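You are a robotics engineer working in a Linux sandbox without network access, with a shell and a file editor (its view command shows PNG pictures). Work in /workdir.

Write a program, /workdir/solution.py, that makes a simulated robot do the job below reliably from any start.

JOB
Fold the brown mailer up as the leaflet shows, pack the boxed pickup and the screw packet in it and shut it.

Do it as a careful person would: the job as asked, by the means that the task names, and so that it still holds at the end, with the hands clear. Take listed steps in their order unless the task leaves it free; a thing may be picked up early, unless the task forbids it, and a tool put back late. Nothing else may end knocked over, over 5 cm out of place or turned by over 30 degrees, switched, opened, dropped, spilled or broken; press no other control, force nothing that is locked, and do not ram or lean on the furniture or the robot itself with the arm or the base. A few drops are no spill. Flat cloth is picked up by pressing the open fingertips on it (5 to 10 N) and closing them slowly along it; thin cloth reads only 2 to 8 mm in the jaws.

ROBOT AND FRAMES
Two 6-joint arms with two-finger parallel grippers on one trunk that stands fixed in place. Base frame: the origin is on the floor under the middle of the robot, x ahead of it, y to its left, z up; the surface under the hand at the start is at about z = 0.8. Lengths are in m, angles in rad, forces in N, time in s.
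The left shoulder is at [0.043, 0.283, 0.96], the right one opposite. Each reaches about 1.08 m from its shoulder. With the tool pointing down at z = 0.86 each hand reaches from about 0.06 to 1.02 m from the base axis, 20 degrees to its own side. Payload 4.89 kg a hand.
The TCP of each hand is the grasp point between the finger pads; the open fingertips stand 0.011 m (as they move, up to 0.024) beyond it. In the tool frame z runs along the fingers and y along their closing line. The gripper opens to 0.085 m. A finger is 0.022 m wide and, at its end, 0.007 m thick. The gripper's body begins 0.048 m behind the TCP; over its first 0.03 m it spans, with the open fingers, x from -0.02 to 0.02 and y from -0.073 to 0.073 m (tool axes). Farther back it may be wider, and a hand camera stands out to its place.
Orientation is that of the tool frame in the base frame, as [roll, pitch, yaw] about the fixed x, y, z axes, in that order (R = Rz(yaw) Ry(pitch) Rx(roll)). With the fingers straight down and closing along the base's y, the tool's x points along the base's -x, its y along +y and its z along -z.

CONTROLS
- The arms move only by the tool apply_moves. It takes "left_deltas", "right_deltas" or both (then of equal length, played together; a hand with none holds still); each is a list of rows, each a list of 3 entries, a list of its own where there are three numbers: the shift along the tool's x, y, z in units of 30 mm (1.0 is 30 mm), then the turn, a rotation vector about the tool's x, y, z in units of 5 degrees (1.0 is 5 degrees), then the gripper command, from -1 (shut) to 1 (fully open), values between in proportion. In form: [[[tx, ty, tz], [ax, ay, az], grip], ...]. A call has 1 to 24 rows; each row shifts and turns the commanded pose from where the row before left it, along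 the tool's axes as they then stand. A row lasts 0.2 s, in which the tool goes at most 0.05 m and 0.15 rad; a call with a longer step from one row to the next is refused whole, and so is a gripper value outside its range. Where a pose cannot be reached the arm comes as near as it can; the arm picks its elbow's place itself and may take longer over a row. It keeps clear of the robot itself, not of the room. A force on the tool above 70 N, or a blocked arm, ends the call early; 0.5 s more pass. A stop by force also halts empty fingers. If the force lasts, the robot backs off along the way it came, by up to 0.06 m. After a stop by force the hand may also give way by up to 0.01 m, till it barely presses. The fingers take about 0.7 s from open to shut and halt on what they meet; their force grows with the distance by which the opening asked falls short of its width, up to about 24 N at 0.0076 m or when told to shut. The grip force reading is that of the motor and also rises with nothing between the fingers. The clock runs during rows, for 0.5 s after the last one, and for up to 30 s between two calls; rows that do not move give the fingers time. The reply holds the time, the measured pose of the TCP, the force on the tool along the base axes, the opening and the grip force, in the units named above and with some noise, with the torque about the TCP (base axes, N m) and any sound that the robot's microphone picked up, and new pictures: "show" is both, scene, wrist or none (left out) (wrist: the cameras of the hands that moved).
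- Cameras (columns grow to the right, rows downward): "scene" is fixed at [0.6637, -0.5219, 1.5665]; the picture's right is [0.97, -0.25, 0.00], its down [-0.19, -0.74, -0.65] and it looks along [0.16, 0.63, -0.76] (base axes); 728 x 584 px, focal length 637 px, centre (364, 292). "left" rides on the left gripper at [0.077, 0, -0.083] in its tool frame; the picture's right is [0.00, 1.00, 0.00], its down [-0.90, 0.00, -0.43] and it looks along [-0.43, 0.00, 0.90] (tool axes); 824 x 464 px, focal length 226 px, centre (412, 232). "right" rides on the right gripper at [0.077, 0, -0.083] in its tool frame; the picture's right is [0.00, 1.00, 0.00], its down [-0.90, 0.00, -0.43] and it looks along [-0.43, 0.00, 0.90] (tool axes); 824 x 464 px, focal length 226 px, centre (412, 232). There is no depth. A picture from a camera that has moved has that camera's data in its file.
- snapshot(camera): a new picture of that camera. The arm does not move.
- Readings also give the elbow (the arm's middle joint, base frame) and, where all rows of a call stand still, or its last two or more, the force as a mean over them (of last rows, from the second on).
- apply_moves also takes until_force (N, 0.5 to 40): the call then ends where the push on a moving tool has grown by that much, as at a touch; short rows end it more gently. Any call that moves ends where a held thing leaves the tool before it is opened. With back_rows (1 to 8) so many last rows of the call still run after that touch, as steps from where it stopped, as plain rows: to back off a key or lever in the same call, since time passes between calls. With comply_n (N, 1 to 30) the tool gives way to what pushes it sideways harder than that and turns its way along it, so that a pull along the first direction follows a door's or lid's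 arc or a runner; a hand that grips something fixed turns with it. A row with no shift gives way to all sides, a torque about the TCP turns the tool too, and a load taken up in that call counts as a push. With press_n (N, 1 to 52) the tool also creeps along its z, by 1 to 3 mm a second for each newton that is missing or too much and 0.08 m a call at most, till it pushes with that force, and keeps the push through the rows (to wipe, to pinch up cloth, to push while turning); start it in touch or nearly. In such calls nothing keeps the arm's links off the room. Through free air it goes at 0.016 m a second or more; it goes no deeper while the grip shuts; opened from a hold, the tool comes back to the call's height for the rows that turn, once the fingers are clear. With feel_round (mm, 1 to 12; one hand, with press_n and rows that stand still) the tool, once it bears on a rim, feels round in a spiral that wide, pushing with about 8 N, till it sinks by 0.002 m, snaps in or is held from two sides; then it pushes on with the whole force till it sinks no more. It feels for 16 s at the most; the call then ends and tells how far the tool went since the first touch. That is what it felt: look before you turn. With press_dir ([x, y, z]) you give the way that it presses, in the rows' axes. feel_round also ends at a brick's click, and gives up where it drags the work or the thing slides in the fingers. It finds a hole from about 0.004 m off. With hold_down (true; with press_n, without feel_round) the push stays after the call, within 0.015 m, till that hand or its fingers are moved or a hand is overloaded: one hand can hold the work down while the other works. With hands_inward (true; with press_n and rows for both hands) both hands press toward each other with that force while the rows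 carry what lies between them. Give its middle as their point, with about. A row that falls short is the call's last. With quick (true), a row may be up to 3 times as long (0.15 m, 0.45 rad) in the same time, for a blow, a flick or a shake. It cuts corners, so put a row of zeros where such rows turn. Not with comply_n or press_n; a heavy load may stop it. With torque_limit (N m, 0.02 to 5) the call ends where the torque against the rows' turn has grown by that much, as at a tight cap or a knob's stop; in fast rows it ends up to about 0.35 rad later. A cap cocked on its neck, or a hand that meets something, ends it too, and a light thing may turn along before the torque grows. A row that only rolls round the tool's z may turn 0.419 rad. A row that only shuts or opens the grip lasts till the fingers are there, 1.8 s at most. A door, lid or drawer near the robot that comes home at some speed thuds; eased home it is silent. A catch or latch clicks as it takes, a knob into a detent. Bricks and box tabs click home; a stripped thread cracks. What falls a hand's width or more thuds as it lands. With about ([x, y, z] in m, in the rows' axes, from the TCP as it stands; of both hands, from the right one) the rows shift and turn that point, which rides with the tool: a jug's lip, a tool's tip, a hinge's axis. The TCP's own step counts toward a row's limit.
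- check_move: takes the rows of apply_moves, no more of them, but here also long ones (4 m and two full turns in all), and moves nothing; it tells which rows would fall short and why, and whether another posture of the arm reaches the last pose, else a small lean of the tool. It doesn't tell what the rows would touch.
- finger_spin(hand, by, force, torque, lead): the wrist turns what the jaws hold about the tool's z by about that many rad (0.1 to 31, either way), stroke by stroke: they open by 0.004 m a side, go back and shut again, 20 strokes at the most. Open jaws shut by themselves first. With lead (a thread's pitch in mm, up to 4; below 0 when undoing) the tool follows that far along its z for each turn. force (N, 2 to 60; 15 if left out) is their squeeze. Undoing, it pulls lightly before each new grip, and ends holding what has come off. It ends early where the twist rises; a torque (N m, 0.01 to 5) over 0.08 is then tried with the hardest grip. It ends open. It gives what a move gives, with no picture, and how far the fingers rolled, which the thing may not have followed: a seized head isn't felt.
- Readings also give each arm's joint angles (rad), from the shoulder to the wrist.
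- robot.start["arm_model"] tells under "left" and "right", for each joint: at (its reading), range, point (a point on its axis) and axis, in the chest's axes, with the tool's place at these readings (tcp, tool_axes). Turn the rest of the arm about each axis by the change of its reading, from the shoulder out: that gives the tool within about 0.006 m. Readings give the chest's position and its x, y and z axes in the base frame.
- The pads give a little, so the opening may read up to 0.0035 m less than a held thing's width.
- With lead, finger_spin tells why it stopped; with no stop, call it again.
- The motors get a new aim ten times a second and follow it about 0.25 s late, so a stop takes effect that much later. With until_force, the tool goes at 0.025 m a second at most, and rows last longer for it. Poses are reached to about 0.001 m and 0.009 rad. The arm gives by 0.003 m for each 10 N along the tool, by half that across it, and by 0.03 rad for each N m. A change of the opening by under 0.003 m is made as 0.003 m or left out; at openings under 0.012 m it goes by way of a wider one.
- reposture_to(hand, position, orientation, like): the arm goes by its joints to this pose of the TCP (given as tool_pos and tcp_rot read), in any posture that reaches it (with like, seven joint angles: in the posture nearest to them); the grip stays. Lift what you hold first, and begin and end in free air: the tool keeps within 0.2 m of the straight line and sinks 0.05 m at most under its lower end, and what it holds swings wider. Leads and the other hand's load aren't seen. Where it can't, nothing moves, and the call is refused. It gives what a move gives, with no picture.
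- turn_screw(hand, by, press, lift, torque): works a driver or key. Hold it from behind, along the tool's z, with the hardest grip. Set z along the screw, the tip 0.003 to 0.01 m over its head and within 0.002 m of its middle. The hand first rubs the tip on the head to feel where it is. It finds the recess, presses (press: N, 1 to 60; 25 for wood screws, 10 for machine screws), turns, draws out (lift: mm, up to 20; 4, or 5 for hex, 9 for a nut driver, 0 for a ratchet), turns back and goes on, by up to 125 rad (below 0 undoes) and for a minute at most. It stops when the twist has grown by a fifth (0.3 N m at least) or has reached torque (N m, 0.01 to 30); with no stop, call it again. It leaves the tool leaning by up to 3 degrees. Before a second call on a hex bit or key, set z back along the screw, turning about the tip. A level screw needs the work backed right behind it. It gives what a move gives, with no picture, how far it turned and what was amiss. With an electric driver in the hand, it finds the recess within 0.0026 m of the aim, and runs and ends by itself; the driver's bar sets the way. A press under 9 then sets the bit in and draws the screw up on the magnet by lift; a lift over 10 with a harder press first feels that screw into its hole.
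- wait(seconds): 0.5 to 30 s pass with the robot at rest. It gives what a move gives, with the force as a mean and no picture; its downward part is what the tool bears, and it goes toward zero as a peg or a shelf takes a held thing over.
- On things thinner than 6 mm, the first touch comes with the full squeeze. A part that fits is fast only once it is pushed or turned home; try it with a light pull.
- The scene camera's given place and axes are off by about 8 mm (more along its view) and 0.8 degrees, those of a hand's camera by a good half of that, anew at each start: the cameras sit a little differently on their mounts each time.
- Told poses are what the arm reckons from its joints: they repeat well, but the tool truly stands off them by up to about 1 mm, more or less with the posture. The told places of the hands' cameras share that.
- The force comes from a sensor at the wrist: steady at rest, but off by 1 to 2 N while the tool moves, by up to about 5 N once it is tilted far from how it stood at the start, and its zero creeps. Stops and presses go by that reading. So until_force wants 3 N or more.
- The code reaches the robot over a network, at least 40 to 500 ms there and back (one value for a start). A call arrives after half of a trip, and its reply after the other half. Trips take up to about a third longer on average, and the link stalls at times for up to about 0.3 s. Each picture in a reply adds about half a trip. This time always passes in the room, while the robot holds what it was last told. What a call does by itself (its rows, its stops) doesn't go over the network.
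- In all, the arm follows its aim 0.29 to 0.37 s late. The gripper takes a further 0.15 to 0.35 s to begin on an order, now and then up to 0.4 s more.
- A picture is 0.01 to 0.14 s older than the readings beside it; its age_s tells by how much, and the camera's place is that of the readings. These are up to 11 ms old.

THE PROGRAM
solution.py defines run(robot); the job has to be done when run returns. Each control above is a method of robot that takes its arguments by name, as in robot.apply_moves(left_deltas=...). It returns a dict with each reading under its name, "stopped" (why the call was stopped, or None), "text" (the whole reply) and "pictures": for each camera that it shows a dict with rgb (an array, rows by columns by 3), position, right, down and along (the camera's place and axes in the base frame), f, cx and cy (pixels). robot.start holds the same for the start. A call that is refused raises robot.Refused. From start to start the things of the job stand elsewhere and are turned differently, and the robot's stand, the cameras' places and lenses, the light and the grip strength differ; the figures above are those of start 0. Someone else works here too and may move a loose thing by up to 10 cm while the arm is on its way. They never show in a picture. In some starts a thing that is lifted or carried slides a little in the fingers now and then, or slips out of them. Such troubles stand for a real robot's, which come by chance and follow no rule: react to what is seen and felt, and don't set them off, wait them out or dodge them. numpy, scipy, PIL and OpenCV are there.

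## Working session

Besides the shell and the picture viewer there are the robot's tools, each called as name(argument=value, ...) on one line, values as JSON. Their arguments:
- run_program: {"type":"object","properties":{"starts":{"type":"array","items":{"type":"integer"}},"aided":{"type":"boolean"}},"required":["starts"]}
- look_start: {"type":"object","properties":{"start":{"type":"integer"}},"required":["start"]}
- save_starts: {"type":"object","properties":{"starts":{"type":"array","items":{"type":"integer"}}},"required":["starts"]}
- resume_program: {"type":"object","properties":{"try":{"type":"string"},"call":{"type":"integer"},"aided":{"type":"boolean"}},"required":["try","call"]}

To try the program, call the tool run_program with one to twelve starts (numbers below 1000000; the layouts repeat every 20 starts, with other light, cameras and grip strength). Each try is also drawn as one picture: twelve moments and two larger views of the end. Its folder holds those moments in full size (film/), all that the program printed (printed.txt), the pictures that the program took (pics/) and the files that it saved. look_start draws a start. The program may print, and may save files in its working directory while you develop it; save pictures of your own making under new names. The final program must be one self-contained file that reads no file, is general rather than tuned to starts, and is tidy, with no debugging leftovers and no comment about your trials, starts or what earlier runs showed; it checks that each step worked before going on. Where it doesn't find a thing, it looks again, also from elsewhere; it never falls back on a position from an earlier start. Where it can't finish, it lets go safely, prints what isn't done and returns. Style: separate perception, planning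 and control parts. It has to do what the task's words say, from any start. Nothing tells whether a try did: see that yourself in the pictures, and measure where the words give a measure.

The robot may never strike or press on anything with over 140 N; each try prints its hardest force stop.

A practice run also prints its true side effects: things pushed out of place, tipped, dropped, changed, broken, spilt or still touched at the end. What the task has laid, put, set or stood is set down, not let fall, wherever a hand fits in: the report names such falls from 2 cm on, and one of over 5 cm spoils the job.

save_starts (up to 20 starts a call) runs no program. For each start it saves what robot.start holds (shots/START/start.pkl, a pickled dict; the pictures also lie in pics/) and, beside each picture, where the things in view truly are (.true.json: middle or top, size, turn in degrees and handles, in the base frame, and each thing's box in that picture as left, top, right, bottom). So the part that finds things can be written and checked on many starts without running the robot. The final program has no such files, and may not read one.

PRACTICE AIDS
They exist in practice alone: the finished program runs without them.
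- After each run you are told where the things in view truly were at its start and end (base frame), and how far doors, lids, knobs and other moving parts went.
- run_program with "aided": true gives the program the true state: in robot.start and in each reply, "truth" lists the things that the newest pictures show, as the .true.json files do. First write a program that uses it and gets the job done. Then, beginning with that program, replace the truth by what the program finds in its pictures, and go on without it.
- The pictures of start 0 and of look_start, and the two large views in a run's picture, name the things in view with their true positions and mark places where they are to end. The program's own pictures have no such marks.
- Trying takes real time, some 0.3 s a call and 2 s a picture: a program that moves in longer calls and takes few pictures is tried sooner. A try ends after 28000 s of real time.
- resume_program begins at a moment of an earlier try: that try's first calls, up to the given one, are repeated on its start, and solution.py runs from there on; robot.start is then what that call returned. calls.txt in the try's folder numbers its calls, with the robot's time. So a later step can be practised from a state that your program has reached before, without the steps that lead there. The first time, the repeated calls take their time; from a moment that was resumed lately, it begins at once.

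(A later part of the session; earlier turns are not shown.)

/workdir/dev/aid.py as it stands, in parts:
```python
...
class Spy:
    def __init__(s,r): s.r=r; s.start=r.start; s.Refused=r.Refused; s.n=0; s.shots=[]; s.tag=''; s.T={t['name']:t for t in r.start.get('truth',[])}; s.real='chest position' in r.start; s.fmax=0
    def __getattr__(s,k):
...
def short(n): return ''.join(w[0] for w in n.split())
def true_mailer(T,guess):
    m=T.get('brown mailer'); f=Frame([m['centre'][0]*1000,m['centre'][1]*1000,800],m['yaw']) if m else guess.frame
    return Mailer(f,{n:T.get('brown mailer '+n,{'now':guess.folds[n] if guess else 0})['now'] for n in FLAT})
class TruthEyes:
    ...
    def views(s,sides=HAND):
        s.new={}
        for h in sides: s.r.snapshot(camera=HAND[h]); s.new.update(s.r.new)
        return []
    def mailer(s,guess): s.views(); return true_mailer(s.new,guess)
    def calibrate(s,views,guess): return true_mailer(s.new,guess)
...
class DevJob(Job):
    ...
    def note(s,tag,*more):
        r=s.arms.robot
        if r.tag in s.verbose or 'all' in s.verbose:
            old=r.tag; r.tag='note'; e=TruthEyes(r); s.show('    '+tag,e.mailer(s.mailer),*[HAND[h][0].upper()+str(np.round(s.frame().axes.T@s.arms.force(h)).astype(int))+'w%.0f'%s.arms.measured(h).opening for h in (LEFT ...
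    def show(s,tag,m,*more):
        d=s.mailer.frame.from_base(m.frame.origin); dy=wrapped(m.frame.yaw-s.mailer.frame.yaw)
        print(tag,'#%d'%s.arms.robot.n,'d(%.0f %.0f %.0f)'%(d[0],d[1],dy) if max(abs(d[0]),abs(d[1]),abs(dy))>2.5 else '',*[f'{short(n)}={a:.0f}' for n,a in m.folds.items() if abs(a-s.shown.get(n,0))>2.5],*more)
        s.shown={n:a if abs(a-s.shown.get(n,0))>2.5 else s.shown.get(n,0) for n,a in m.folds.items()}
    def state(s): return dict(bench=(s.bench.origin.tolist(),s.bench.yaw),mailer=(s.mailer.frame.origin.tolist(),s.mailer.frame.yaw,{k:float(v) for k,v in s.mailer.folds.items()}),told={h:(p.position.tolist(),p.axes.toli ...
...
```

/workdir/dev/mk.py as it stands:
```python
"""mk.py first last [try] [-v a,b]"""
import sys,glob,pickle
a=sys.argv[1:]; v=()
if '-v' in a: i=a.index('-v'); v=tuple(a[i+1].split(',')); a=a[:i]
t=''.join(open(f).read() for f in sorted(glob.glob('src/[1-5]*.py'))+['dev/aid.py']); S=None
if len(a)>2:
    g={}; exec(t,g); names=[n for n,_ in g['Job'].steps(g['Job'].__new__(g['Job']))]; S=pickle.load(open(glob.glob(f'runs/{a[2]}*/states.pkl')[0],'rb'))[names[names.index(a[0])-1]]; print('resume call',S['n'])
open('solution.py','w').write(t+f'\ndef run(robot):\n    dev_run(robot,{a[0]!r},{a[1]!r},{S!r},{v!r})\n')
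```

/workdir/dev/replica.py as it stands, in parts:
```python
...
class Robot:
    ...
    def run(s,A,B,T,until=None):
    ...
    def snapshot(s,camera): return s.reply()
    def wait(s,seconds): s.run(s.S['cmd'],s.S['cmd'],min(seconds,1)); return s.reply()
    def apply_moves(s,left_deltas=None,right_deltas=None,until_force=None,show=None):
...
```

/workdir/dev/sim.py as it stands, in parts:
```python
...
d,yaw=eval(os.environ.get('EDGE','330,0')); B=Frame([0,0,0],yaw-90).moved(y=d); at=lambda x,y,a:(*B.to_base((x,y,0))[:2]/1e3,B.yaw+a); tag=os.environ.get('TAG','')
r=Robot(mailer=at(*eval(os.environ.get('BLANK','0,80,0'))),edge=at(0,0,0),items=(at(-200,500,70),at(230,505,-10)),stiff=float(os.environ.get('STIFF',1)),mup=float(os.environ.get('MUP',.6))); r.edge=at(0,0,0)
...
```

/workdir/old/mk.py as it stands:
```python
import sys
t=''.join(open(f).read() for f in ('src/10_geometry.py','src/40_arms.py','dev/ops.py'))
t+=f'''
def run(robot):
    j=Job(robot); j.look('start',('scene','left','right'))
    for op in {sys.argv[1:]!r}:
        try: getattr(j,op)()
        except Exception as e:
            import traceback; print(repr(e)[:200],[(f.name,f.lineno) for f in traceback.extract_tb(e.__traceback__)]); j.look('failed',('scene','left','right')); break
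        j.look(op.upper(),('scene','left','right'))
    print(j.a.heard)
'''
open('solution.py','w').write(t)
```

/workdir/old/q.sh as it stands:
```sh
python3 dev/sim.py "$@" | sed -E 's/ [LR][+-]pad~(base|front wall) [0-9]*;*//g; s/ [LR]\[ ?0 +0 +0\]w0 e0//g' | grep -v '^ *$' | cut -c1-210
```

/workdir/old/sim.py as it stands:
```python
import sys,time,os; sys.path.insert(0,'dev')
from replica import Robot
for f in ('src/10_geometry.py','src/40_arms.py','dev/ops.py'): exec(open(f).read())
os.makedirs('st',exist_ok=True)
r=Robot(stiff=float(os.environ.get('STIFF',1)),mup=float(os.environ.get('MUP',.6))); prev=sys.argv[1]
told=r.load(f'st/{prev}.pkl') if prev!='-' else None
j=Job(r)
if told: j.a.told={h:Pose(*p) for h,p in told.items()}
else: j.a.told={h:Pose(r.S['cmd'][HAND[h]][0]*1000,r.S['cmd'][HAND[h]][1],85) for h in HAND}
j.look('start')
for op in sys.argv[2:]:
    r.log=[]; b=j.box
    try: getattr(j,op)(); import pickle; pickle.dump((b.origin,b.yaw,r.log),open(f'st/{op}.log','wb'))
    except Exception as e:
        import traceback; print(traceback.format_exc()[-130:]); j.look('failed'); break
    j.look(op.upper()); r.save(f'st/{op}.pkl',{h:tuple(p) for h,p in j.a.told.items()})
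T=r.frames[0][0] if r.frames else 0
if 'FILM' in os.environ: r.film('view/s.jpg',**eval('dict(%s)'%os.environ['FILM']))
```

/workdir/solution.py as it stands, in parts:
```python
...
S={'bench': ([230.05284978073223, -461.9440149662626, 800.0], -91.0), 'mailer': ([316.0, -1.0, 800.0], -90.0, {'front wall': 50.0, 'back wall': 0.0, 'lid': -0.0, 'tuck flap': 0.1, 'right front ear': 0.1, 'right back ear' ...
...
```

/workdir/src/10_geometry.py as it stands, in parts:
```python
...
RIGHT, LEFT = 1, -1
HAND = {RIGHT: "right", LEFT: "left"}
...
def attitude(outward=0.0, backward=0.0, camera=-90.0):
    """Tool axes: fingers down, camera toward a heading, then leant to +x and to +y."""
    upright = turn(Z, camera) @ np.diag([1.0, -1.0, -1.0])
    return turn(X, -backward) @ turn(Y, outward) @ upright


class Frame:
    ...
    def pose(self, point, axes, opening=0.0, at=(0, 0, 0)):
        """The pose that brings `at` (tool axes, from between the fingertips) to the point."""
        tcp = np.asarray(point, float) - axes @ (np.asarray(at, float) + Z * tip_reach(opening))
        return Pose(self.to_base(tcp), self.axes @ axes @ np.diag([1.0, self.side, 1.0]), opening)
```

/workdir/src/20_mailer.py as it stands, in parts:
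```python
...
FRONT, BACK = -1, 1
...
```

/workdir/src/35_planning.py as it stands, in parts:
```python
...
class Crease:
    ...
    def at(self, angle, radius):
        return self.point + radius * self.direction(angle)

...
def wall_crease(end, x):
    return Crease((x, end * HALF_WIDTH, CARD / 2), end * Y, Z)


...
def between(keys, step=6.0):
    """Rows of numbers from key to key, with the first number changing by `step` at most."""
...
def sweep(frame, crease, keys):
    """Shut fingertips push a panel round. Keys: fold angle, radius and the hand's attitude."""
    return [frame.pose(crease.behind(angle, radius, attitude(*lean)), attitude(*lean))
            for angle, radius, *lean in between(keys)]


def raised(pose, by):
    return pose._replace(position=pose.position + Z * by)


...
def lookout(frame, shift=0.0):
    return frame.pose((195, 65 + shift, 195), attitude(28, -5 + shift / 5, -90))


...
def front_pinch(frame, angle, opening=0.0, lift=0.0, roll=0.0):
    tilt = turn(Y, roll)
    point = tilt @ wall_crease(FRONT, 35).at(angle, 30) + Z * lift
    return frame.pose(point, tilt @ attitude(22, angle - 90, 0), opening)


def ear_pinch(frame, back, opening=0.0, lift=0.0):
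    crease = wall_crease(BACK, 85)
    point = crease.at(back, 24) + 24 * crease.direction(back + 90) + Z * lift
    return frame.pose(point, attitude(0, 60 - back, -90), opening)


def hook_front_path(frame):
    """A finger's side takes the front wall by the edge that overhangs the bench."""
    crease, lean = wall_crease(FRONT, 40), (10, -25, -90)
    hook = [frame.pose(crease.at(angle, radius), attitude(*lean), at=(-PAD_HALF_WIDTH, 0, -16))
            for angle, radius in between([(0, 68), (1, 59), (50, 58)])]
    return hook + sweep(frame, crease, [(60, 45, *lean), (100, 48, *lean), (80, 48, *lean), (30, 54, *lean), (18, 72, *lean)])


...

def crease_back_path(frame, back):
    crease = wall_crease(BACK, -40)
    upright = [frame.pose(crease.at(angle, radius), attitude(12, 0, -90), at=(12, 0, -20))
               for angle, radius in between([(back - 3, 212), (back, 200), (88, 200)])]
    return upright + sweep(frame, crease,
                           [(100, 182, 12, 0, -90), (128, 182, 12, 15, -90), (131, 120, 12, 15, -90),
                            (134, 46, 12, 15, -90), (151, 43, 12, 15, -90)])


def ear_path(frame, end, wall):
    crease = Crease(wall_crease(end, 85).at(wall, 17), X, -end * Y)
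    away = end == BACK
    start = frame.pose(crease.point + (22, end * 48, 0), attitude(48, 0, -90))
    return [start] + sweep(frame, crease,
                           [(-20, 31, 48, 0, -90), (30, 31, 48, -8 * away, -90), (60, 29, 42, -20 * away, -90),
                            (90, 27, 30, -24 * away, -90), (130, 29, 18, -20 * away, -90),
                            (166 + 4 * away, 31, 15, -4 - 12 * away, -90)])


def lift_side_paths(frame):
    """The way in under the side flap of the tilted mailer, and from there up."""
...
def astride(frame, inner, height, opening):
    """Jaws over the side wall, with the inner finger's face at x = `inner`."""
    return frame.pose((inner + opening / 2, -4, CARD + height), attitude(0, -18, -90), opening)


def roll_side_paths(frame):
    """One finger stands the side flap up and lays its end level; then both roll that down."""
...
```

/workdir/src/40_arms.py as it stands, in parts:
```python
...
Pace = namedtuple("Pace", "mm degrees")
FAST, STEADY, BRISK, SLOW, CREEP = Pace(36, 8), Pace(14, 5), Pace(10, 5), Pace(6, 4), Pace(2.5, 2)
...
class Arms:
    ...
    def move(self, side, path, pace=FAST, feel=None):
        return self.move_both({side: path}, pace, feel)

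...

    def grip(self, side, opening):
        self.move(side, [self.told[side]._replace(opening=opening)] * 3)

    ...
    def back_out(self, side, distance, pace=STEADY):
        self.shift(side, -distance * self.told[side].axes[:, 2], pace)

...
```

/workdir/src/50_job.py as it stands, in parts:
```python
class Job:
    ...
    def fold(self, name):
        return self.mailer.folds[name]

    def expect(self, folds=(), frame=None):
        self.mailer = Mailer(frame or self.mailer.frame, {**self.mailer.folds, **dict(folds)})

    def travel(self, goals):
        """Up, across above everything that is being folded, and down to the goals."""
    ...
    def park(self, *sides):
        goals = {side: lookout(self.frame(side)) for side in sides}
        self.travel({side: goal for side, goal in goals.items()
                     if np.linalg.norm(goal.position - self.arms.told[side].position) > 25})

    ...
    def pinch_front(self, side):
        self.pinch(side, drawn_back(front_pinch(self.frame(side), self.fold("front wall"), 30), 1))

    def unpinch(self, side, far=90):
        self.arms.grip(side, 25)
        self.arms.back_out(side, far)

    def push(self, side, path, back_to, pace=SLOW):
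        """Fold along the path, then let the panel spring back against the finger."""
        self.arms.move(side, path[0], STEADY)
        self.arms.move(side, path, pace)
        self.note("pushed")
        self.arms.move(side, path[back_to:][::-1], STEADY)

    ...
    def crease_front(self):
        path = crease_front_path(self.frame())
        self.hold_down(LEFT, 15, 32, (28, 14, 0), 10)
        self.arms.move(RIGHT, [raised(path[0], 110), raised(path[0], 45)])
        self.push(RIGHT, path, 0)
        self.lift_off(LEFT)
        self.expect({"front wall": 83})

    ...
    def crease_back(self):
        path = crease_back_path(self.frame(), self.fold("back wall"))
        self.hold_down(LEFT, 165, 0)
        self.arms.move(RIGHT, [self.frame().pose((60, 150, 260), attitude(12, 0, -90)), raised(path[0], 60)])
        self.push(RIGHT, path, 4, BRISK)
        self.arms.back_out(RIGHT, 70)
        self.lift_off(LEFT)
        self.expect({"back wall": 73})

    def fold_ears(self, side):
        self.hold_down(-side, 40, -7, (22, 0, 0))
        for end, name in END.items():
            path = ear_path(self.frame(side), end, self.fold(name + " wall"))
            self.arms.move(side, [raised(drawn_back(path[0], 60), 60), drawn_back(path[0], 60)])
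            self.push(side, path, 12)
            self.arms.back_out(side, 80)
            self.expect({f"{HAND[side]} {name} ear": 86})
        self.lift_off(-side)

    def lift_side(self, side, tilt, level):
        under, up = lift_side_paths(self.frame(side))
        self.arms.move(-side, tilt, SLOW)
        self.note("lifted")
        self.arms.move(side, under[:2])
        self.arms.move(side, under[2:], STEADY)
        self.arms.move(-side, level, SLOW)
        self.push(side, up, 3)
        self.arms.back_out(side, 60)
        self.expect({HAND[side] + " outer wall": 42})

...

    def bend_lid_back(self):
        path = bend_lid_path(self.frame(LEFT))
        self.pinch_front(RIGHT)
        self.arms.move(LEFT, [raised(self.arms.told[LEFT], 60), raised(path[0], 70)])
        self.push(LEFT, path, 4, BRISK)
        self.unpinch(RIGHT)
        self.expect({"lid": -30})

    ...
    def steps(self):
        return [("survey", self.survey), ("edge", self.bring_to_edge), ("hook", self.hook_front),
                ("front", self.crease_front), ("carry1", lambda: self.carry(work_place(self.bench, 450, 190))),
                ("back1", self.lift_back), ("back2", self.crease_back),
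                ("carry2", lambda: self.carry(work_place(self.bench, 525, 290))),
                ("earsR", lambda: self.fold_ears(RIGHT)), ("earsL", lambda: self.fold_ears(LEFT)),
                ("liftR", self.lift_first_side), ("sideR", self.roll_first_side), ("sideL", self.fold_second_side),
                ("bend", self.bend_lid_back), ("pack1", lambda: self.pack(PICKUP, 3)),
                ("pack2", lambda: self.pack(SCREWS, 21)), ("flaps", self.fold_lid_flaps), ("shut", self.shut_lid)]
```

```bash
cd /workdir; python3 - <<'E'
p='/workdir/dev/replica.py'; t=open(p).read()
t=t.replace("    def wait(s,seconds): s.run(","    def wait(s,seconds): q=np.degrees(s.d.qpos[s.qa]); s.S['rest']=np.where(q>110,np.minimum(.6*q-3,84.5),np.maximum(s.S['rest'],-14)); s.run(")
open(p,'w').write(t)
p='/workdir/src/40_arms.py'; t=open(p).read()
t=t.replace('''    def grip(self''','''    def rest(self, seconds):
        self.reading = self.robot.wait(seconds=seconds)

    def grip(self''')
open(p,'w').write(t)
p='/workdir/src/50_job.py'; t=open(p).read()
t=t.replace("back_to, pace=SLOW):","back_to, pace=SLOW, dwell=0):").replace('''        self.note("pushed")
''','''        if dwell:
            self.arms.rest(dwell)
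        self.note("pushed")
''').replace("self.push(RIGHT, path, 0)","self.push(RIGHT, path, 0, dwell=12)").replace("self.push(RIGHT, path, 4, BRISK)","self.push(RIGHT, path, 4, BRISK, dwell=14)")
t=t.replace('"front wall": 83','"front wall": 88, "left front ear": -18, "right front ear": -18').replace('"back wall": 73','"back wall": 86, "left back ear": -9, "right back ear": -9').replace("(22, 0, 0))","(22, -5, 0))")
a=t.index("    def lift_side("); b=t.index("    def bend_lid_back")
t=t[:a]+'''    def lift_side(self, side, sag):
        arms, other, front = self.arms, self.frame(-side), self.fold("front wall")
        under, up = lift_side_paths(self.frame(side))
        self.pinch_front(-side)
        arms.move(-side, [front_pinch(other, front - sag / 2, 0, 15, 4), front_pinch(other, front - sag, 0, 30 + sag / 3, 8)], SLOW)
        self.note("lifted")
        arms.move(side, under[:2])
        arms.move(side, under[2:], STEADY)
        self.note("under")
        arms.move(-side, [front_pinch(other, front), front_pinch(other, 89 + sag / 2, lift=-2)], SLOW)
        self.note("down")
        self.push(side, up, 3)
        arms.back_out(side, 60)
        self.unpinch(-side, 70)
        self.expect({HAND[side] + " outer wall": 42})

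    def roll_side(self, side):
        arms, frame = self.arms, self.frame(side)
        over, down = roll_side_paths(frame)
        self.pinch_front(-side)
        arms.move(-side, front_pinch(self.frame(-side), 90, lift=-2), SLOW)
        arms.move(side, [raised(over[0], 70)] * 2)
        arms.move(side, over[0], STEADY)
        arms.move(side, over, SLOW)
        self.note("level")
        arms.heard.clear()
        arms.move(side, down, CREEP)
        self.note("low")
        for opening in (9.8, 10.6, 9.0):
            arms.move(side, [astride(frame, 76, 15, 16)] + [astride(frame, 80, 19, opening)] * 3, SLOW)
            self.note("near")
            arms.move(side, [astride(frame, 80, 4, opening)] * 4, Pace(1.5, 1))
            self.note("locked", arms.heard)
            if arms.heard:
                break
        arms.move(side, [astride(frame, 72, 9, 25)] * 3)
        arms.back_out(side, 80)
        self.unpinch(-side)
        hand = HAND[side]
        self.expect({hand + " outer wall": 89.5, hand + " wall top": 81, hand + " inner wall": 98.5,
                     "front wall": 88.5, "back wall": 88.5})

'''+t[b:]
t=t.replace('''("liftR", self.lift_first_side), ("sideR", self.roll_first_side), ("sideL", self.fold_second_side),''','''("liftR", lambda: self.lift_side(RIGHT, 18)), ("sideR", lambda: self.roll_side(RIGHT)),
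                ("liftL", lambda: self.lift_side(LEFT, 0)), ("sideL", lambda: self.roll_side(LEFT)),''')
open(p,'w').write(t)
p='/workdir/src/35_planning.py'; t=open(p).read()
t=t.replace("(151, 43, 12","(152, 43, 12").replace("(195, 65 + shift, 195)","(195, 50 + shift, 195)")
open(p,'w').write(t)
E
export OMP_NUM_THREADS=1; TAG=a EDGE=238,0 python3 dev/sim.py front bend liftR sideR | sed -E 's/ [LR][+-]pad~(base|front wall) [0-9]*;*//g' | cut -c1-190
```

```text
front #92  fw=84 rfe=-32 lfe=-32
      BODY 28 ('r', 38, 'fingers-plate') 117
carry1 #102 
back1 #125  bw=40
      odd: R+link~tuck flap 0
back2 #141 d(3 -3 -1) bw=83 rfe=-14 rbe=-29 lfe=-14 lbe=-29
carry2 #151 
earsR #170  rfe=83 rbe=85
      odd: L-coupler~front wall 6
earsL #189  lfe=83 lbe=84
      odd: R+coupler~front wall 3
    pinched #194  L[0 0 0]w3 R[0 0 0]w0 
    lifted #197  fw=80 L[ 0  0 -1]w3 R[0 0 0]w0 
    under #201  L[ 0  0 -2]w3 R[0 0 0]w0 
    down #204 d(-1 5 1) fw=92 row=9 rwt=10 riw=9 L[1 3 9]w4 R[ 1  0 -1]w0  R+pad~right inner wall 1; R-pad~right inner wall 2
    pushed #209 d(-2 5 2) rfe=90 rbe=90 row=88 rwt=8 riw=7 L[ 1 -2  5]w4 R[1 1 0]w0  R-pad~right inner wall 2
liftR #216 d(-2 8 1) fw=85 rfe=83 rbe=85 row=40 rwt=-0 riw=-0
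    pinched #221  L[0 0 0]w3 R[0 0 0]w0 
    level #229  fw=89 rfe=90 rbe=90 row=90 rwt=77 riw=12 L[-1 -1  1]w3 R[0 0 2]w69  R+follower~right inner wall 2; R+pad~right inner wall 2
    low #232  rwt=97 riw=61 L[1 2 2]w3 R[-1  0  1]w43  R+pad~right inner wall 2
   > 233 sideR heard: click
    near #235  rwt=70 riw=110 L[1 1 6]w3 R[-2 -2 -4]w10  R+pad~right inner wall 11; R-pad~right outer wall 10
    locked #238  bw=89 rwt=82 riw=99 L[-1  0  0]w3 R[0 0 7]w9 (['heard: click'],) R+pad~right inner wall 10; R-pad~right outer wall 11
sideR #245 
liftL #262  low=40
   > 273 sideL heard: click
sideL #281  lfe=90 lbe=90 low=89 lwt=81 liw=99
bend #294  l=-27
```

```bash
cd /workdir && sed -i 's/self.hold_down(-side, 40, -7, (22, -5, 0))/self.hold_down(-side, 40, -6, (22, -1, 0))/' src/50_job.py; export OMP_NUM_THREADS=1; TAG=a EDGE=238,0 python3 dev/sim.py earsR earsL; python3 - <<'E'
p='/workdir/dev/aid.py'; t=open(p).read()
t=t.replace("def mailer(s,guess): s.views(); return true_mailer(s.new,guess)","def mailer(s,guess): s.views(); s.r.listed=s.new; return true_mailer(s.new,guess)")
t=t.replace("*[f'{short(n)}={a:.0f}' for n,a in m.folds.items() if abs(a-s.shown.get(n,0))>2.5],*more)","*[f'{short(n)}={a:.0f}' for n,a in ch.items()],*more)").replace("        s.shown={n:a if abs(a-s.shown.get(n,0))>2.5 else s.shown.get(n,0) for n,a in m.folds.items()}","        s.shown={**s.shown,**ch}")
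t=t.replace("        d=s.mailer.frame.from_base","        ch={n:a for n,a in m.folds.items() if abs(a-s.shown.get(n,0))>2.5 and 'brown mailer '+n in s.arms.robot.listed}\n        d=s.mailer.frame.from_base").replace("s.n=0; s.shots","s.n=0; s.listed={}; s.shots")
open(p,'w').write(t)
E
python3 dev/mk.py front sideL 040_start1 -v liftR,sideR,sideL
```

```text
earsR #170  rfe=83 rbe=86
      odd: L+driver~lid 2 L-coupler~front wall 2
earsL #189  lfe=84 lbe=84
      odd: R+coupler~front wall 2 R-driver~lid 1
resume call 48
```

resume_program(try="040_start1", call=73, aided=true)

```text
start 1: the program ran to its end; ended at 191 s after 31 calls; force stops 0; side effects: none; picture: runs/043_start1/film.png
truly, at the start (base frame, m): brown mailer middle [0.584, -0.011, 0.801], turned 2.0 degrees; boxed pickup middle [0.756, 0.212, 0.809], turned -14.0 degrees; brown mailer inside top [0.584, -0.007, 0.803], turned 2.0 degrees; screw packet middle [0.739, -0.241, 0.808], turned -107.0 degrees; brown mailer tuck flap middle [0.576, 0.21, 0.801], turned to -0.0 degrees (shut 90.0, open 0.0); brown mailer lid middle [0.579, 0.14, 0.801], turned to -0.0 degrees (shut 90.0, open 0.0); brown mailer right lid wing middle [0.677, 0.142, 0.801], turned to 0.0 degrees (shut 90.0, open 0.0); brown mailer back wall middle [0.581, 0.065, 0.801], turned to -0.0 degrees (shut 90.0, open 0.0); brown mailer left lid wing middle [0.48, 0.136, 0.801], turned to 0.0 degrees (shut 90.0, open 0.0); brown mailer right back ear middle [0.686, 0.067, 0.801], turned to 0.0 degrees (shut 90.0, open 0.0); brown mailer left back ear middle [0.476, 0.06, 0.801], turned to 0.0 degrees (shut 90.0, open 0.0); felt polishing block middle [0.577, -0.468, 0.818], turned -91.0 degrees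; brown mailer right outer wall middle [0.702, -0.007, 0.801], turned to -0.0 degrees (shut 90.0, open 0.0); brown mailer front wall middle [0.586, -0.087, 0.801], turned to -0.0 degrees (shut 90.0, open 0.0); brown mailer left front ear middle [0.481, -0.089, 0.801], turned to -0.0 degrees (shut 90.0, open 0.0); brown mailer right wall top middle [0.734, -0.006, 0.801], turned to -0.0 degrees (shut 90.0, open 0.0)
truly, at the end (base frame, m): brown mailer middle [0.35, -0.006, 0.802], turned -95.0 degrees; boxed pickup middle [0.756, 0.212, 0.809], turned -14.0 degrees; brown mailer inside top [0.354, -0.006, 0.803], turned -95.0 degrees; screw packet middle [0.739, -0.241, 0.808], turned -107.0 degrees; brown mailer left front ear middle [0.306, 0.103, 0.829], turned to -13.5 degrees (shut 90.0, open 0.0); brown mailer front wall middle [0.302, -0.002, 0.831], turned to 87.7 degrees (shut 90.0, open 0.0); brown mailer right inner wall middle [0.335, -0.188, 0.802], turned to 0.0 degrees (shut 90.0, open 0.0); brown mailer left outer wall middle [0.359, 0.112, 0.802], turned to 0.0 degrees (shut 90.0, open 0.0); brown mailer right wall top middle [0.337, -0.156, 0.801], turned to 0.0 degrees (shut 90.0, open 0.0); brown mailer right front ear middle [0.289, -0.105, 0.829], turned to -13.5 degrees (shut 90.0, open 0.0); brown mailer left wall top middle [0.362, 0.145, 0.802], turned to 0.0 degrees (shut 90.0, open 0.0); brown mailer right outer wall middle [0.34, -0.123, 0.802], turned to -0.0 degrees (shut 90.0, open 0.0); brown mailer right back ear middle [0.415, -0.116, 0.802], turned to 0.1 degrees (shut 90.0, open 0.0); brown mailer left inner wall middle [0.365, 0.177, 0.802], turned to 0.0 degrees (shut 90.0, open 0.0); brown mailer right lid wing middle [0.491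, -0.116, 0.802], turned to 0.1 degrees (shut 90.0, open 0.0); brown mailer left back ear middle [0.433, 0.093, 0.802], turned to 0.0 degrees (shut 90.0, open 0.0)
truly, parts that move: brown mailer tuck flap turns from 90 (shut) to 0 (open) degrees: -0 at the start, -0 to -0 on the way, -0 at the end; brown mailer lid turns from 90 (shut) to 0 (open) degrees: -0 at the start, -0 to -0 on the way, -0 at the end; brown mailer right lid wing turns from 90 (shut) to 0 (open) degrees: 0 at the start, 0 to 0.1 on the way, 0.1 at the end; brown mailer back wall turns from 90 (shut) to 0 (open) degrees: -0 at the start, -0 to -0 on the way, -0 at the end; brown mailer left lid wing turns from 90 (shut) to 0 (open) degrees: 0 at the start, 0 to 0.1 on the way, 0.1 at the end; brown mailer right back ear turns from 90 (shut) to 0 (open) degrees: 0 at the start, 0 to 0.1 on the way, 0.1 at the end; brown mailer left back ear turns from 90 (shut) to 0 (open) degrees: 0 at the start, 0 to 0 on the way, 0 at the end; brown mailer right outer wall turns from 90 (shut) to 0 (open) degrees: -0 at the start, -0 to -0 on the way, -0 at the end
front #62 d(-22 -147 -8) rfe=-14 lfe=-14
carry1 #72 d(0 -122 -8)
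   > 77 back1 left hand out of reach, approached as far as the arm can: row 5 (row 5: the arm would meet the robot's body; s
FAILED back1 Trouble("left hand out of reach, approached as far as the arm can: row 5 (row 5: the arm would meet the robot's body; short by 0.003 m and 0.07 rad)") [('lift_back', 633), ('move', 406), ('move_both', 429)]
    failed #79  fw=88 L[-2  1  0]w0 R[ 0  0 -1]w0
```

```bash
cd /workdir && sed -i "s#glob.glob(f'runs/{a\[2\]}\*/states.pkl')\[0\]#f'runs/{a[2]}/states.pkl'#" dev/mk.py && python3 dev/mk.py front sideL 040_start1 -v liftR,sideR,sideL
```

```text
resume call 73
```

resume_program(try="040_start1", call=73, aided=true)

```text
start 1: the program ran to its end; ended at 633 s after 238 calls; force stops 0; side effects: none; picture: runs/044_start1/film.png
truly, at the start (base frame, m): brown mailer middle [0.584, -0.011, 0.801], turned 2.0 degrees; boxed pickup middle [0.756, 0.212, 0.809], turned -14.0 degrees; brown mailer inside top [0.584, -0.007, 0.803], turned 2.0 degrees; screw packet middle [0.739, -0.241, 0.808], turned -107.0 degrees; brown mailer tuck flap middle [0.576, 0.21, 0.801], turned to -0.0 degrees (shut 90.0, open 0.0); brown mailer lid middle [0.579, 0.14, 0.801], turned to -0.0 degrees (shut 90.0, open 0.0); brown mailer right lid wing middle [0.677, 0.142, 0.801], turned to 0.0 degrees (shut 90.0, open 0.0); brown mailer back wall middle [0.581, 0.065, 0.801], turned to -0.0 degrees (shut 90.0, open 0.0); brown mailer left lid wing middle [0.48, 0.136, 0.801], turned to 0.0 degrees (shut 90.0, open 0.0); brown mailer right back ear middle [0.686, 0.067, 0.801], turned to 0.0 degrees (shut 90.0, open 0.0); brown mailer left back ear middle [0.476, 0.06, 0.801], turned to 0.0 degrees (shut 90.0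, open 0.0); felt polishing block middle [0.577, -0.468, 0.818], turned -91.0 degrees; brown mailer right outer wall middle [0.702, -0.007, 0.801], turned to -0.0 degrees (shut 90.0, open 0.0); brown mailer front wall middle [0.586, -0.087, 0.801], turned to -0.0 degrees (shut 90.0, open 0.0); brown mailer left front ear middle [0.481, -0.089, 0.801], turned to -0.0 degrees (shut 90.0, open 0.0); brown mailer right wall top middle [0.734, -0.006, 0.801], turned to -0.0 degrees (shut 90.0, open 0.0)
truly, at the end (base frame, m): brown mailer middle [0.533, 0.002, 0.801], turned -90.0 degrees; boxed pickup middle [0.756, 0.212, 0.809], turned -14.0 degrees; brown mailer inside top [0.537, 0.002, 0.803], turned -90.0 degrees; screw packet middle [0.739, -0.241, 0.808], turned -107.0 degrees; brown mailer right lid wing middle [0.603, -0.096, 0.902], turned to 0.1 degrees (shut 90.0, open 0.0); brown mailer left lid wing middle [0.602, 0.1, 0.902], turned to 0.1 degrees (shut 90.0, open 0.0); brown mailer right wall top middle [0.533, -0.124, 0.851], turned to 37.8 degrees (shut 90.0, open 0.0); brown mailer right inner wall middle [0.533, -0.097, 0.864], turned to 70.6 degrees (shut 90.0, open 0.0); brown mailer left wall top middle [0.532, 0.127, 0.851], turned to 38.4 degrees (shut 90.0, open 0.0); brown mailer left inner wall middle [0.532, 0.1, 0.864], turned to 70.0 degrees (shut 90.0, open 0.0); brown mailer tuck flap middle [0.618, 0.002, 0.972], turned to 1.2 degrees (shut 90.0, open 0.0); brown mailer right back ear middle [0.567, -0.086, 0.833], turned to 83.3 degrees (shut 90.0, open 0.0); brown mailer left back ear middle [0.566, 0.089, 0.833], turned to 84.2 degrees (shut 90.0, open 0.0); brown mailer right outer wall middle [0.533, -0.106, 0.824], turned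 to 50.7 degrees (shut 90.0, open 0.0); brown mailer left outer wall middle [0.532, 0.108, 0.825], turned to 51.5 degrees (shut 90.0, open 0.0); brown mailer right front ear middle [0.506, -0.085, 0.83], turned to 84.9 degrees (shut 90.0, open 0.0)
truly, parts that move: brown mailer tuck flap turns from 90 (shut) to 0 (open) degrees: -0 at the start, -0 to 2.3 on the way, 1.2 at the end; brown mailer lid turns from 90 (shut) to 0 (open) degrees: -0 at the start, -0 to 10.2 on the way, 0.5 at the end; brown mailer right lid wing turns from 90 (shut) to 0 (open) degrees: 0 at the start, 0 to 0.1 on the way, 0.1 at the end; brown mailer back wall turns from 90 (shut) to 0 (open) degrees: -0 at the start, -0 to 147.1 on the way, 76.7 at the end; brown mailer left lid wing turns from 90 (shut) to 0 (open) degrees: 0 at the start, 0 to 0.1 on the way, 0.1 at the end; brown mailer right back ear turns from 90 (shut) to 0 (open) degrees: 0 at the start, -25.9 to 159.7 on the way, 83.3 at the end; brown mailer left back ear turns from 90 (shut) to 0 (open) degrees: 0 at the start, -25.9 to 161.9 on the way, 84.2 at the end; brown mailer right outer wall turns from 90 (shut) to 0 (open) degrees: -0 at the start, -0 to 90.4 on the way, 50.7 at the end
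front #87  rfe=-18 lfe=-18
carry1 #97 
back1 #120 
back2 #136  rbe=-12 lbe=-12
carry2 #146 
earsR #165  rfe=85 rbe=83
earsL #184  lfe=84 lbe=84
    pinched #189  fw=88 bw=76 L[-1  2 -1]w3 R[0 0 0]w0  
    lifted #192  fw=69 L[-2  1 -1]w3 R[0 0 0]w0  
    under #196  L[-2  2  0]w3 R[0 0 0]w0  
    down #199 d(0 5 0) fw=93 row=12 rwt=9 riw=8 L[-1  0  7]w4 R[1 0 0]w0  
    pushed #204 d(0 5 0) rfe=90 rbe=90 row=90 L[0 0 7]w4 R[1 0 0]w0  
liftR #211 d(0 5 0) rfe=85 rbe=83 row=43 rwt=1 riw=1
    pinched #216  fw=88 L[-2  1 -1]w3 R[0 0 0]w0  
    level #224  rfe=90 rbe=90 row=90 rwt=68 riw=18 L[-2  1  4]w3 R[-2  2  0]w71  
    low #227  riw=89 L[-2  1  4]w3 R[-1  1 -1]w44  
    near #230  rwt=64 riw=116 L[0 1 4]w3 R[-2  1 -2]w11  
    locked #233  L[-1  2  3]w3 R[ 2  1 11]w9 ([],) 
    near #236  rwt=61 L[0 1 4]w3 R[-2  1 -4]w11  
    locked #239  L[-1  1  4]w3 R[-1  1 -1]w11 ([],) 
    near #242  riw=120 L[-2  1  4]w3 R[-1  1 -2]w10  
   > 243 sideR stopped in row 13 (right hand): the held thing left the tool; the commanded pose is now the measured one
    locked #246  L[3 2 7]w3 R[-1  1  1]w9 ([],) 
sideR #253  rfe=85 rbe=83 row=51 rwt=38 riw=71
liftL #270  low=43
    pinched #275  L[-1  2  0]w0 R[0 0 1]w3  
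    level #283  lfe=90 lbe=90 low=90 lwt=69 liw=18 L[0 1 2]w71 R[ 1 -1  8]w3  
    low #286  liw=88 L[0 0 0]w44 R[ 2 -1  8]w3  
    near #289  lwt=67 liw=113 L[ 1 -1 -2]w10 R[-1 -1  7]w3  
    locked #292  L[-1  0  0]w10 R[0 0 7]w3 ([],) 
    near #295  lwt=61 liw=117 L[ 1 -1 -1]w11 R[ 0 -1  7]w3  
    locked #298  L[ 0  1 -1]w11 R[-1 -1  8]w3 ([],) 
    near #301  L[-1  0 -3]w10 R[ 0 -1  8]w3  
    locked #304  L[-1  0  1]w9 R[ 0 -1  7]w3 ([],) 
sideL #311  lbe=84 low=52 lwt=38 liw=70
```

```bash
cd /workdir; python3 - <<'E'
p='/workdir/src/35_planning.py'; t=open(p).read()
a=t.index("def ear_pinch"); b=t.index("def hook_front_path"); t=t[:a]+t[b:]
a=t.index("def crease_back_path"); b=t.index("def ear_path")
t=t[:a]+'''def stand_back_path(frame, x, back, goal):
    """A finger's side pushes the back wall up by the far edge of the tuck flap."""
    return [frame.pose(wall_crease(BACK, x).at(angle, radius), attitude(12, 0, -90), at=(12, 0, -20))
            for angle, radius in between([(back - 5, 212), (back - 2, 200), (goal, 200)])]


def crease_back_path(frame, back):
    return stand_back_path(frame, -40, back, 88) + sweep(
        frame, wall_crease(BACK, -40), [(100, 182, 12, 0, -90), (128, 182, 12, 15, -90), (131, 120, 12, 15, -90),
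                                        (134, 46, 12, 15, -90), (152, 43, 12, 15, -90)])


'''+t[b:]
open(p,'w').write(t)
p='/workdir/src/50_job.py'; t=open(p).read()
t=t.replace('''        arms.move(side, [raised(over[0], 70)] * 2)
''','''        upright = stand_back_path(frame, 50, min(self.fold("back wall"), 82), 100)
        self.travel({side: raised(upright[0], 25)})
        self.push(side, upright, 1, STEADY)
        self.note("squared")
        self.park(side)
        arms.move(side, [raised(over[0], 70)] * 2)
''')
t=t.replace('''        arms.back_out(side, 80)
        self.unpinch(-side)
''','''        arms.back_out(side, 80)
        top = frame.pose((77, 0, 63), attitude(0, -18, -90), at=(11, 0, 0))
        arms.move(side, [raised(top, 25)] * 4)
        arms.move(side, raised(top, -8), CREEP)
        self.note("seated", arms.heard)
        arms.move(side, raised(top, 25), STEADY)
        self.unpinch(-side)
''')
open(p,'w').write(t)
E
export OMP_NUM_THREADS=1; TAG=a EDGE=238,0 python3 dev/sim.py sideR sideR sideR | sed -E 's/ [LR][+-]pad~(base|front wall) [0-9]*;*//g' | cut -c1-190;  python3 dev/mk.py sideR shut 044_start1 -v sideR,sideL
```

```text
    pinched #221  L[0 0 0]w3 R[0 0 0]w0 
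    pushed #227  fw=90 bw=92 l=12 tf=3 rfe=86 rbe=89 L[ 0 -2  4]w3 R[0 1 1]w0  R-pad~tuck flap 1
    squared #230  bw=83 l=-0 tf=-0 rbe=85 L[ 0 -2  3]w3 R[0 0 0]w0  R-pad~tuck flap 1
    level #238  rfe=90 rbe=90 row=90 rwt=77 riw=12 L[-1  2  1]w3 R[ 0 -1  2]w69  R+follower~right inner wall 2; R+pad~right inner wall 2
    low #241  rwt=97 riw=61 L[ 0 -1  0]w3 R[-1  0  2]w43  R+pad~right inner wall 2
   > 242 sideR heard: click
    near #244  rwt=70 riw=110 L[1 0 5]w3 R[-2 -1 -4]w10  R+pad~right inner wall 12; R-pad~right outer wall 10
    locked #247  bw=89 rwt=82 riw=99 L[ 0  0 -2]w3 R[-1 -1  5]w9 (['heard: click'],) R+pad~right inner wall 11; R-pad~right outer wall 11
    seated #253  L[ 3 -1  7]w3 R[ 0  0 27]w0 (['heard: click'],) R-pad~right wall top 28
sideR #259 
resume call 211
```

```bash
cd /workdir && sed -i 's/raised(top, -8)/raised(top, -6)/' src/50_job.py && python3 dev/mk.py sideR shut 044_start1 -v sideR,sideL
```

```text
resume call 211
```

resume_program(try="044_start1", call=211, aided=true)

```text
start 1: the program ran to its end; ended at 853 s after 201 calls; force stops 0; side effects: none; picture: runs/045_start1/film.png
truly, at the start (base frame, m): brown mailer middle [0.584, -0.011, 0.801], turned 2.0 degrees; boxed pickup middle [0.756, 0.212, 0.809], turned -14.0 degrees; brown mailer inside top [0.584, -0.007, 0.803], turned 2.0 degrees; screw packet middle [0.739, -0.241, 0.808], turned -107.0 degrees; brown mailer tuck flap middle [0.576, 0.21, 0.801], turned to -0.0 degrees (shut 90.0, open 0.0); brown mailer lid middle [0.579, 0.14, 0.801], turned to -0.0 degrees (shut 90.0, open 0.0); brown mailer right lid wing middle [0.677, 0.142, 0.801], turned to 0.0 degrees (shut 90.0, open 0.0); brown mailer back wall middle [0.581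, 0.065, 0.801], turned to -0.0 degrees (shut 90.0, open 0.0); brown mailer left lid wing middle [0.48, 0.136, 0.801], turned to 0.0 degrees (shut 90.0, open 0.0); brown mailer right back ear middle [0.686, 0.067, 0.801], turned to 0.0 degrees (shut 90.0, open 0.0); brown mailer left back ear middle [0.476, 0.06, 0.801], turned to 0.0 degrees (shut 90.0, open 0.0); felt polishing block middle [0.577, -0.468, 0.818], turned -91.0 degrees; brown mailer right outer wall middle [0.702, -0.007, 0.801], turned to -0.0 degrees (shut 90.0, open 0.0); brown mailer front wall middle [0.586, -0.087, 0.801], turned to -0.0 degrees (shut 90.0, open 0.0); brown mailer left front ear middle [0.481, -0.089, 0.801], turned to -0.0 degrees (shut 90.0, open 0.0); brown mailer right wall top middle [0.734, -0.006, 0.801], turned to -0.0 degrees (shut 90.0, open 0.0)
truly, at the end (base frame, m): brown mailer right wall top middle [0.532, -0.085, 0.861], turned to 85.4 degrees (shut 90.0, open 0.0); brown mailer left wall top middle [0.534, 0.085, 0.861], turned to 81.0 degrees (shut 90.0, open 0.0); brown mailer right outer wall middle [0.532, -0.088, 0.831], turned to 89.5 degrees (shut 90.0, open 0.0); brown mailer right lid wing middle [0.534, -0.077, 0.838], turned to 88.9 degrees (shut 90.0, open 0.0); brown mailer right inner wall middle [0.532, -0.081, 0.832], turned to 93.9 degrees (shut 90.0, open 0.0); brown mailer left outer wall middle [0.534, 0.089, 0.831], turned to 89.6 degrees (shut 90.0, open 0.0); brown mailer left lid wing middle [0.536, 0.077, 0.838], turned to 89.0 degrees (shut 90.0, open 0.0); brown mailer left inner wall middle [0.534, 0.082, 0.833], turned to 98.2 degrees (shut 90.0, open 0.0); brown mailer lid middle [0.534, 0.0, 0.859], turned to 90.5 degrees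 (shut 90.0, open 0.0); brown mailer back wall middle [0.579, -0.001, 0.831], turned to 91.1 degrees (shut 90.0, open 0.0); brown mailer tuck flap middle [0.489, 0.001, 0.832], turned to 89.1 degrees (shut 90.0, open 0.0); brown mailer front wall middle [0.486, 0.001, 0.831], turned to 89.3 degrees (shut 90.0, open 0.0); bench tuner switch middle [0.866, 0.241, 0.845], turned to -0.0 degrees (shut 0.0, open 50.0); felt polishing block middle [0.577, -0.468, 0.818], turned -91.0 degrees; mailer leaflet middle [0.924, -0.132, 0.943], turned -86.0 degrees; open wax tin middle [0.737, -0.472, 0.81], turned -91.0 degrees
truly, parts that move: brown mailer tuck flap turns from 90 (shut) to 0 (open) degrees: -0 at the start, -4.2 to 128.2 on the way, 89.1 at the end; brown mailer lid turns from 90 (shut) to 0 (open) degrees: -0 at the start, -61 to 90.5 on the way, 90.5 at the end; brown mailer right lid wing turns from 90 (shut) to 0 (open) degrees: 0 at the start, 0 to 163.9 on the way, 88.9 at the end; brown mailer back wall turns from 90 (shut) to 0 (open) degrees: -0 at the start, -0 to 147.1 on the way, 91.1 at the end; brown mailer left lid wing turns from 90 (shut) to 0 (open) degrees: 0 at the start, -0.6 to 163.5 on the way, 89 at the end; brown mailer right back ear turns from 90 (shut) to 0 (open) degrees: 0 at the start, -25.9 to 159.7 on the way, 89.4 at the end; brown mailer left back ear turns from 90 (shut) to 0 (open) degrees: 0 at the start, -25.9 to 161.9 on the way, 89.4 at the end; brown mailer right outer wall turns from 90 (shut) to 0 (open) degrees: -0 at the start, -0 to 90.4 on the way, 89.5 at the end
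    pinched #216  bw=76 L[-2  1 -1]w3 R[0 0 0]w0  
    pushed #222  fw=93 bw=93 l=7 rfe=88 rbe=88 L[-2  0  5]w3 R[0 1 0]w0  
    squared #225  fw=90 bw=88 l=1 rfe=85 rbe=83 L[-2  1  6]w3 R[ 0 -1  0]w0  
    level #233  rfe=90 rbe=90 row=90 rwt=74 riw=12 L[-3  1  4]w3 R[ 0  1 -1]w71  
    low #236  rwt=98 riw=57 L[-2  2  4]w3 R[-1  1  0]w44  
    near #239  rwt=70 riw=110 L[-1  1  4]w3 R[-1  1 -6]w10  
   > 240 sideR stopped in row 7 (right hand): the held thing left the tool; the commanded pose is now the measured one
    locked #243  rwt=74 riw=106 L[1 1 5]w3 R[-2  1 -2]w9 ([],) 
    near #246  rwt=76 L[-1  1  5]w3 R[-3  1 -2]w11  
   > 247 sideR heard: click
    locked #249  rwt=82 riw=99 L[0 1 5]w3 R[-2  1 -2]w11 (['heard: click'],) 
    seated #255  rwt=85 riw=94 L[-2  2  4]w3 R[0 1 7]w0 (['heard: click'],) 
sideR #261 
liftL #278  low=43
    pinched #283  L[-2  2  0]w0 R[1 0 0]w3  
    pushed #289  bw=91 l=11 L[-1  3  0]w0 R[ 1 -2  6]w3  
    squared #292  l=1 L[-1  1 -1]w0 R[ 0 -1  4]w3  
    level #300  lfe=90 lbe=90 low=90 lwt=74 liw=12 L[-1  1  1]w71 R[1 0 5]w3  
    low #303  lwt=99 liw=56 L[0 1 1]w44 R[1 0 5]w3  
    near #306  lwt=71 liw=109 L[ 0  0 -4]w9 R[0 1 5]w3  
   > 307 sideL heard: click
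    locked #309  lwt=81 liw=99 L[-1  0  9]w10 R[-1  1  4]w3 (['heard: click'],) 
    seated #315  L[2 0 3]w0 R[0 0 4]w3 (['heard: click'],) 
sideL #321 
bend #334  tf=-2
pack1 #352 d(-1 4 -1)
pack2 #370 
flaps #403 d(3 0 0) tf=66 rlw=85 llw=84
shut #412 d(0 -3 0) l=90 rlw=89 llw=89
```

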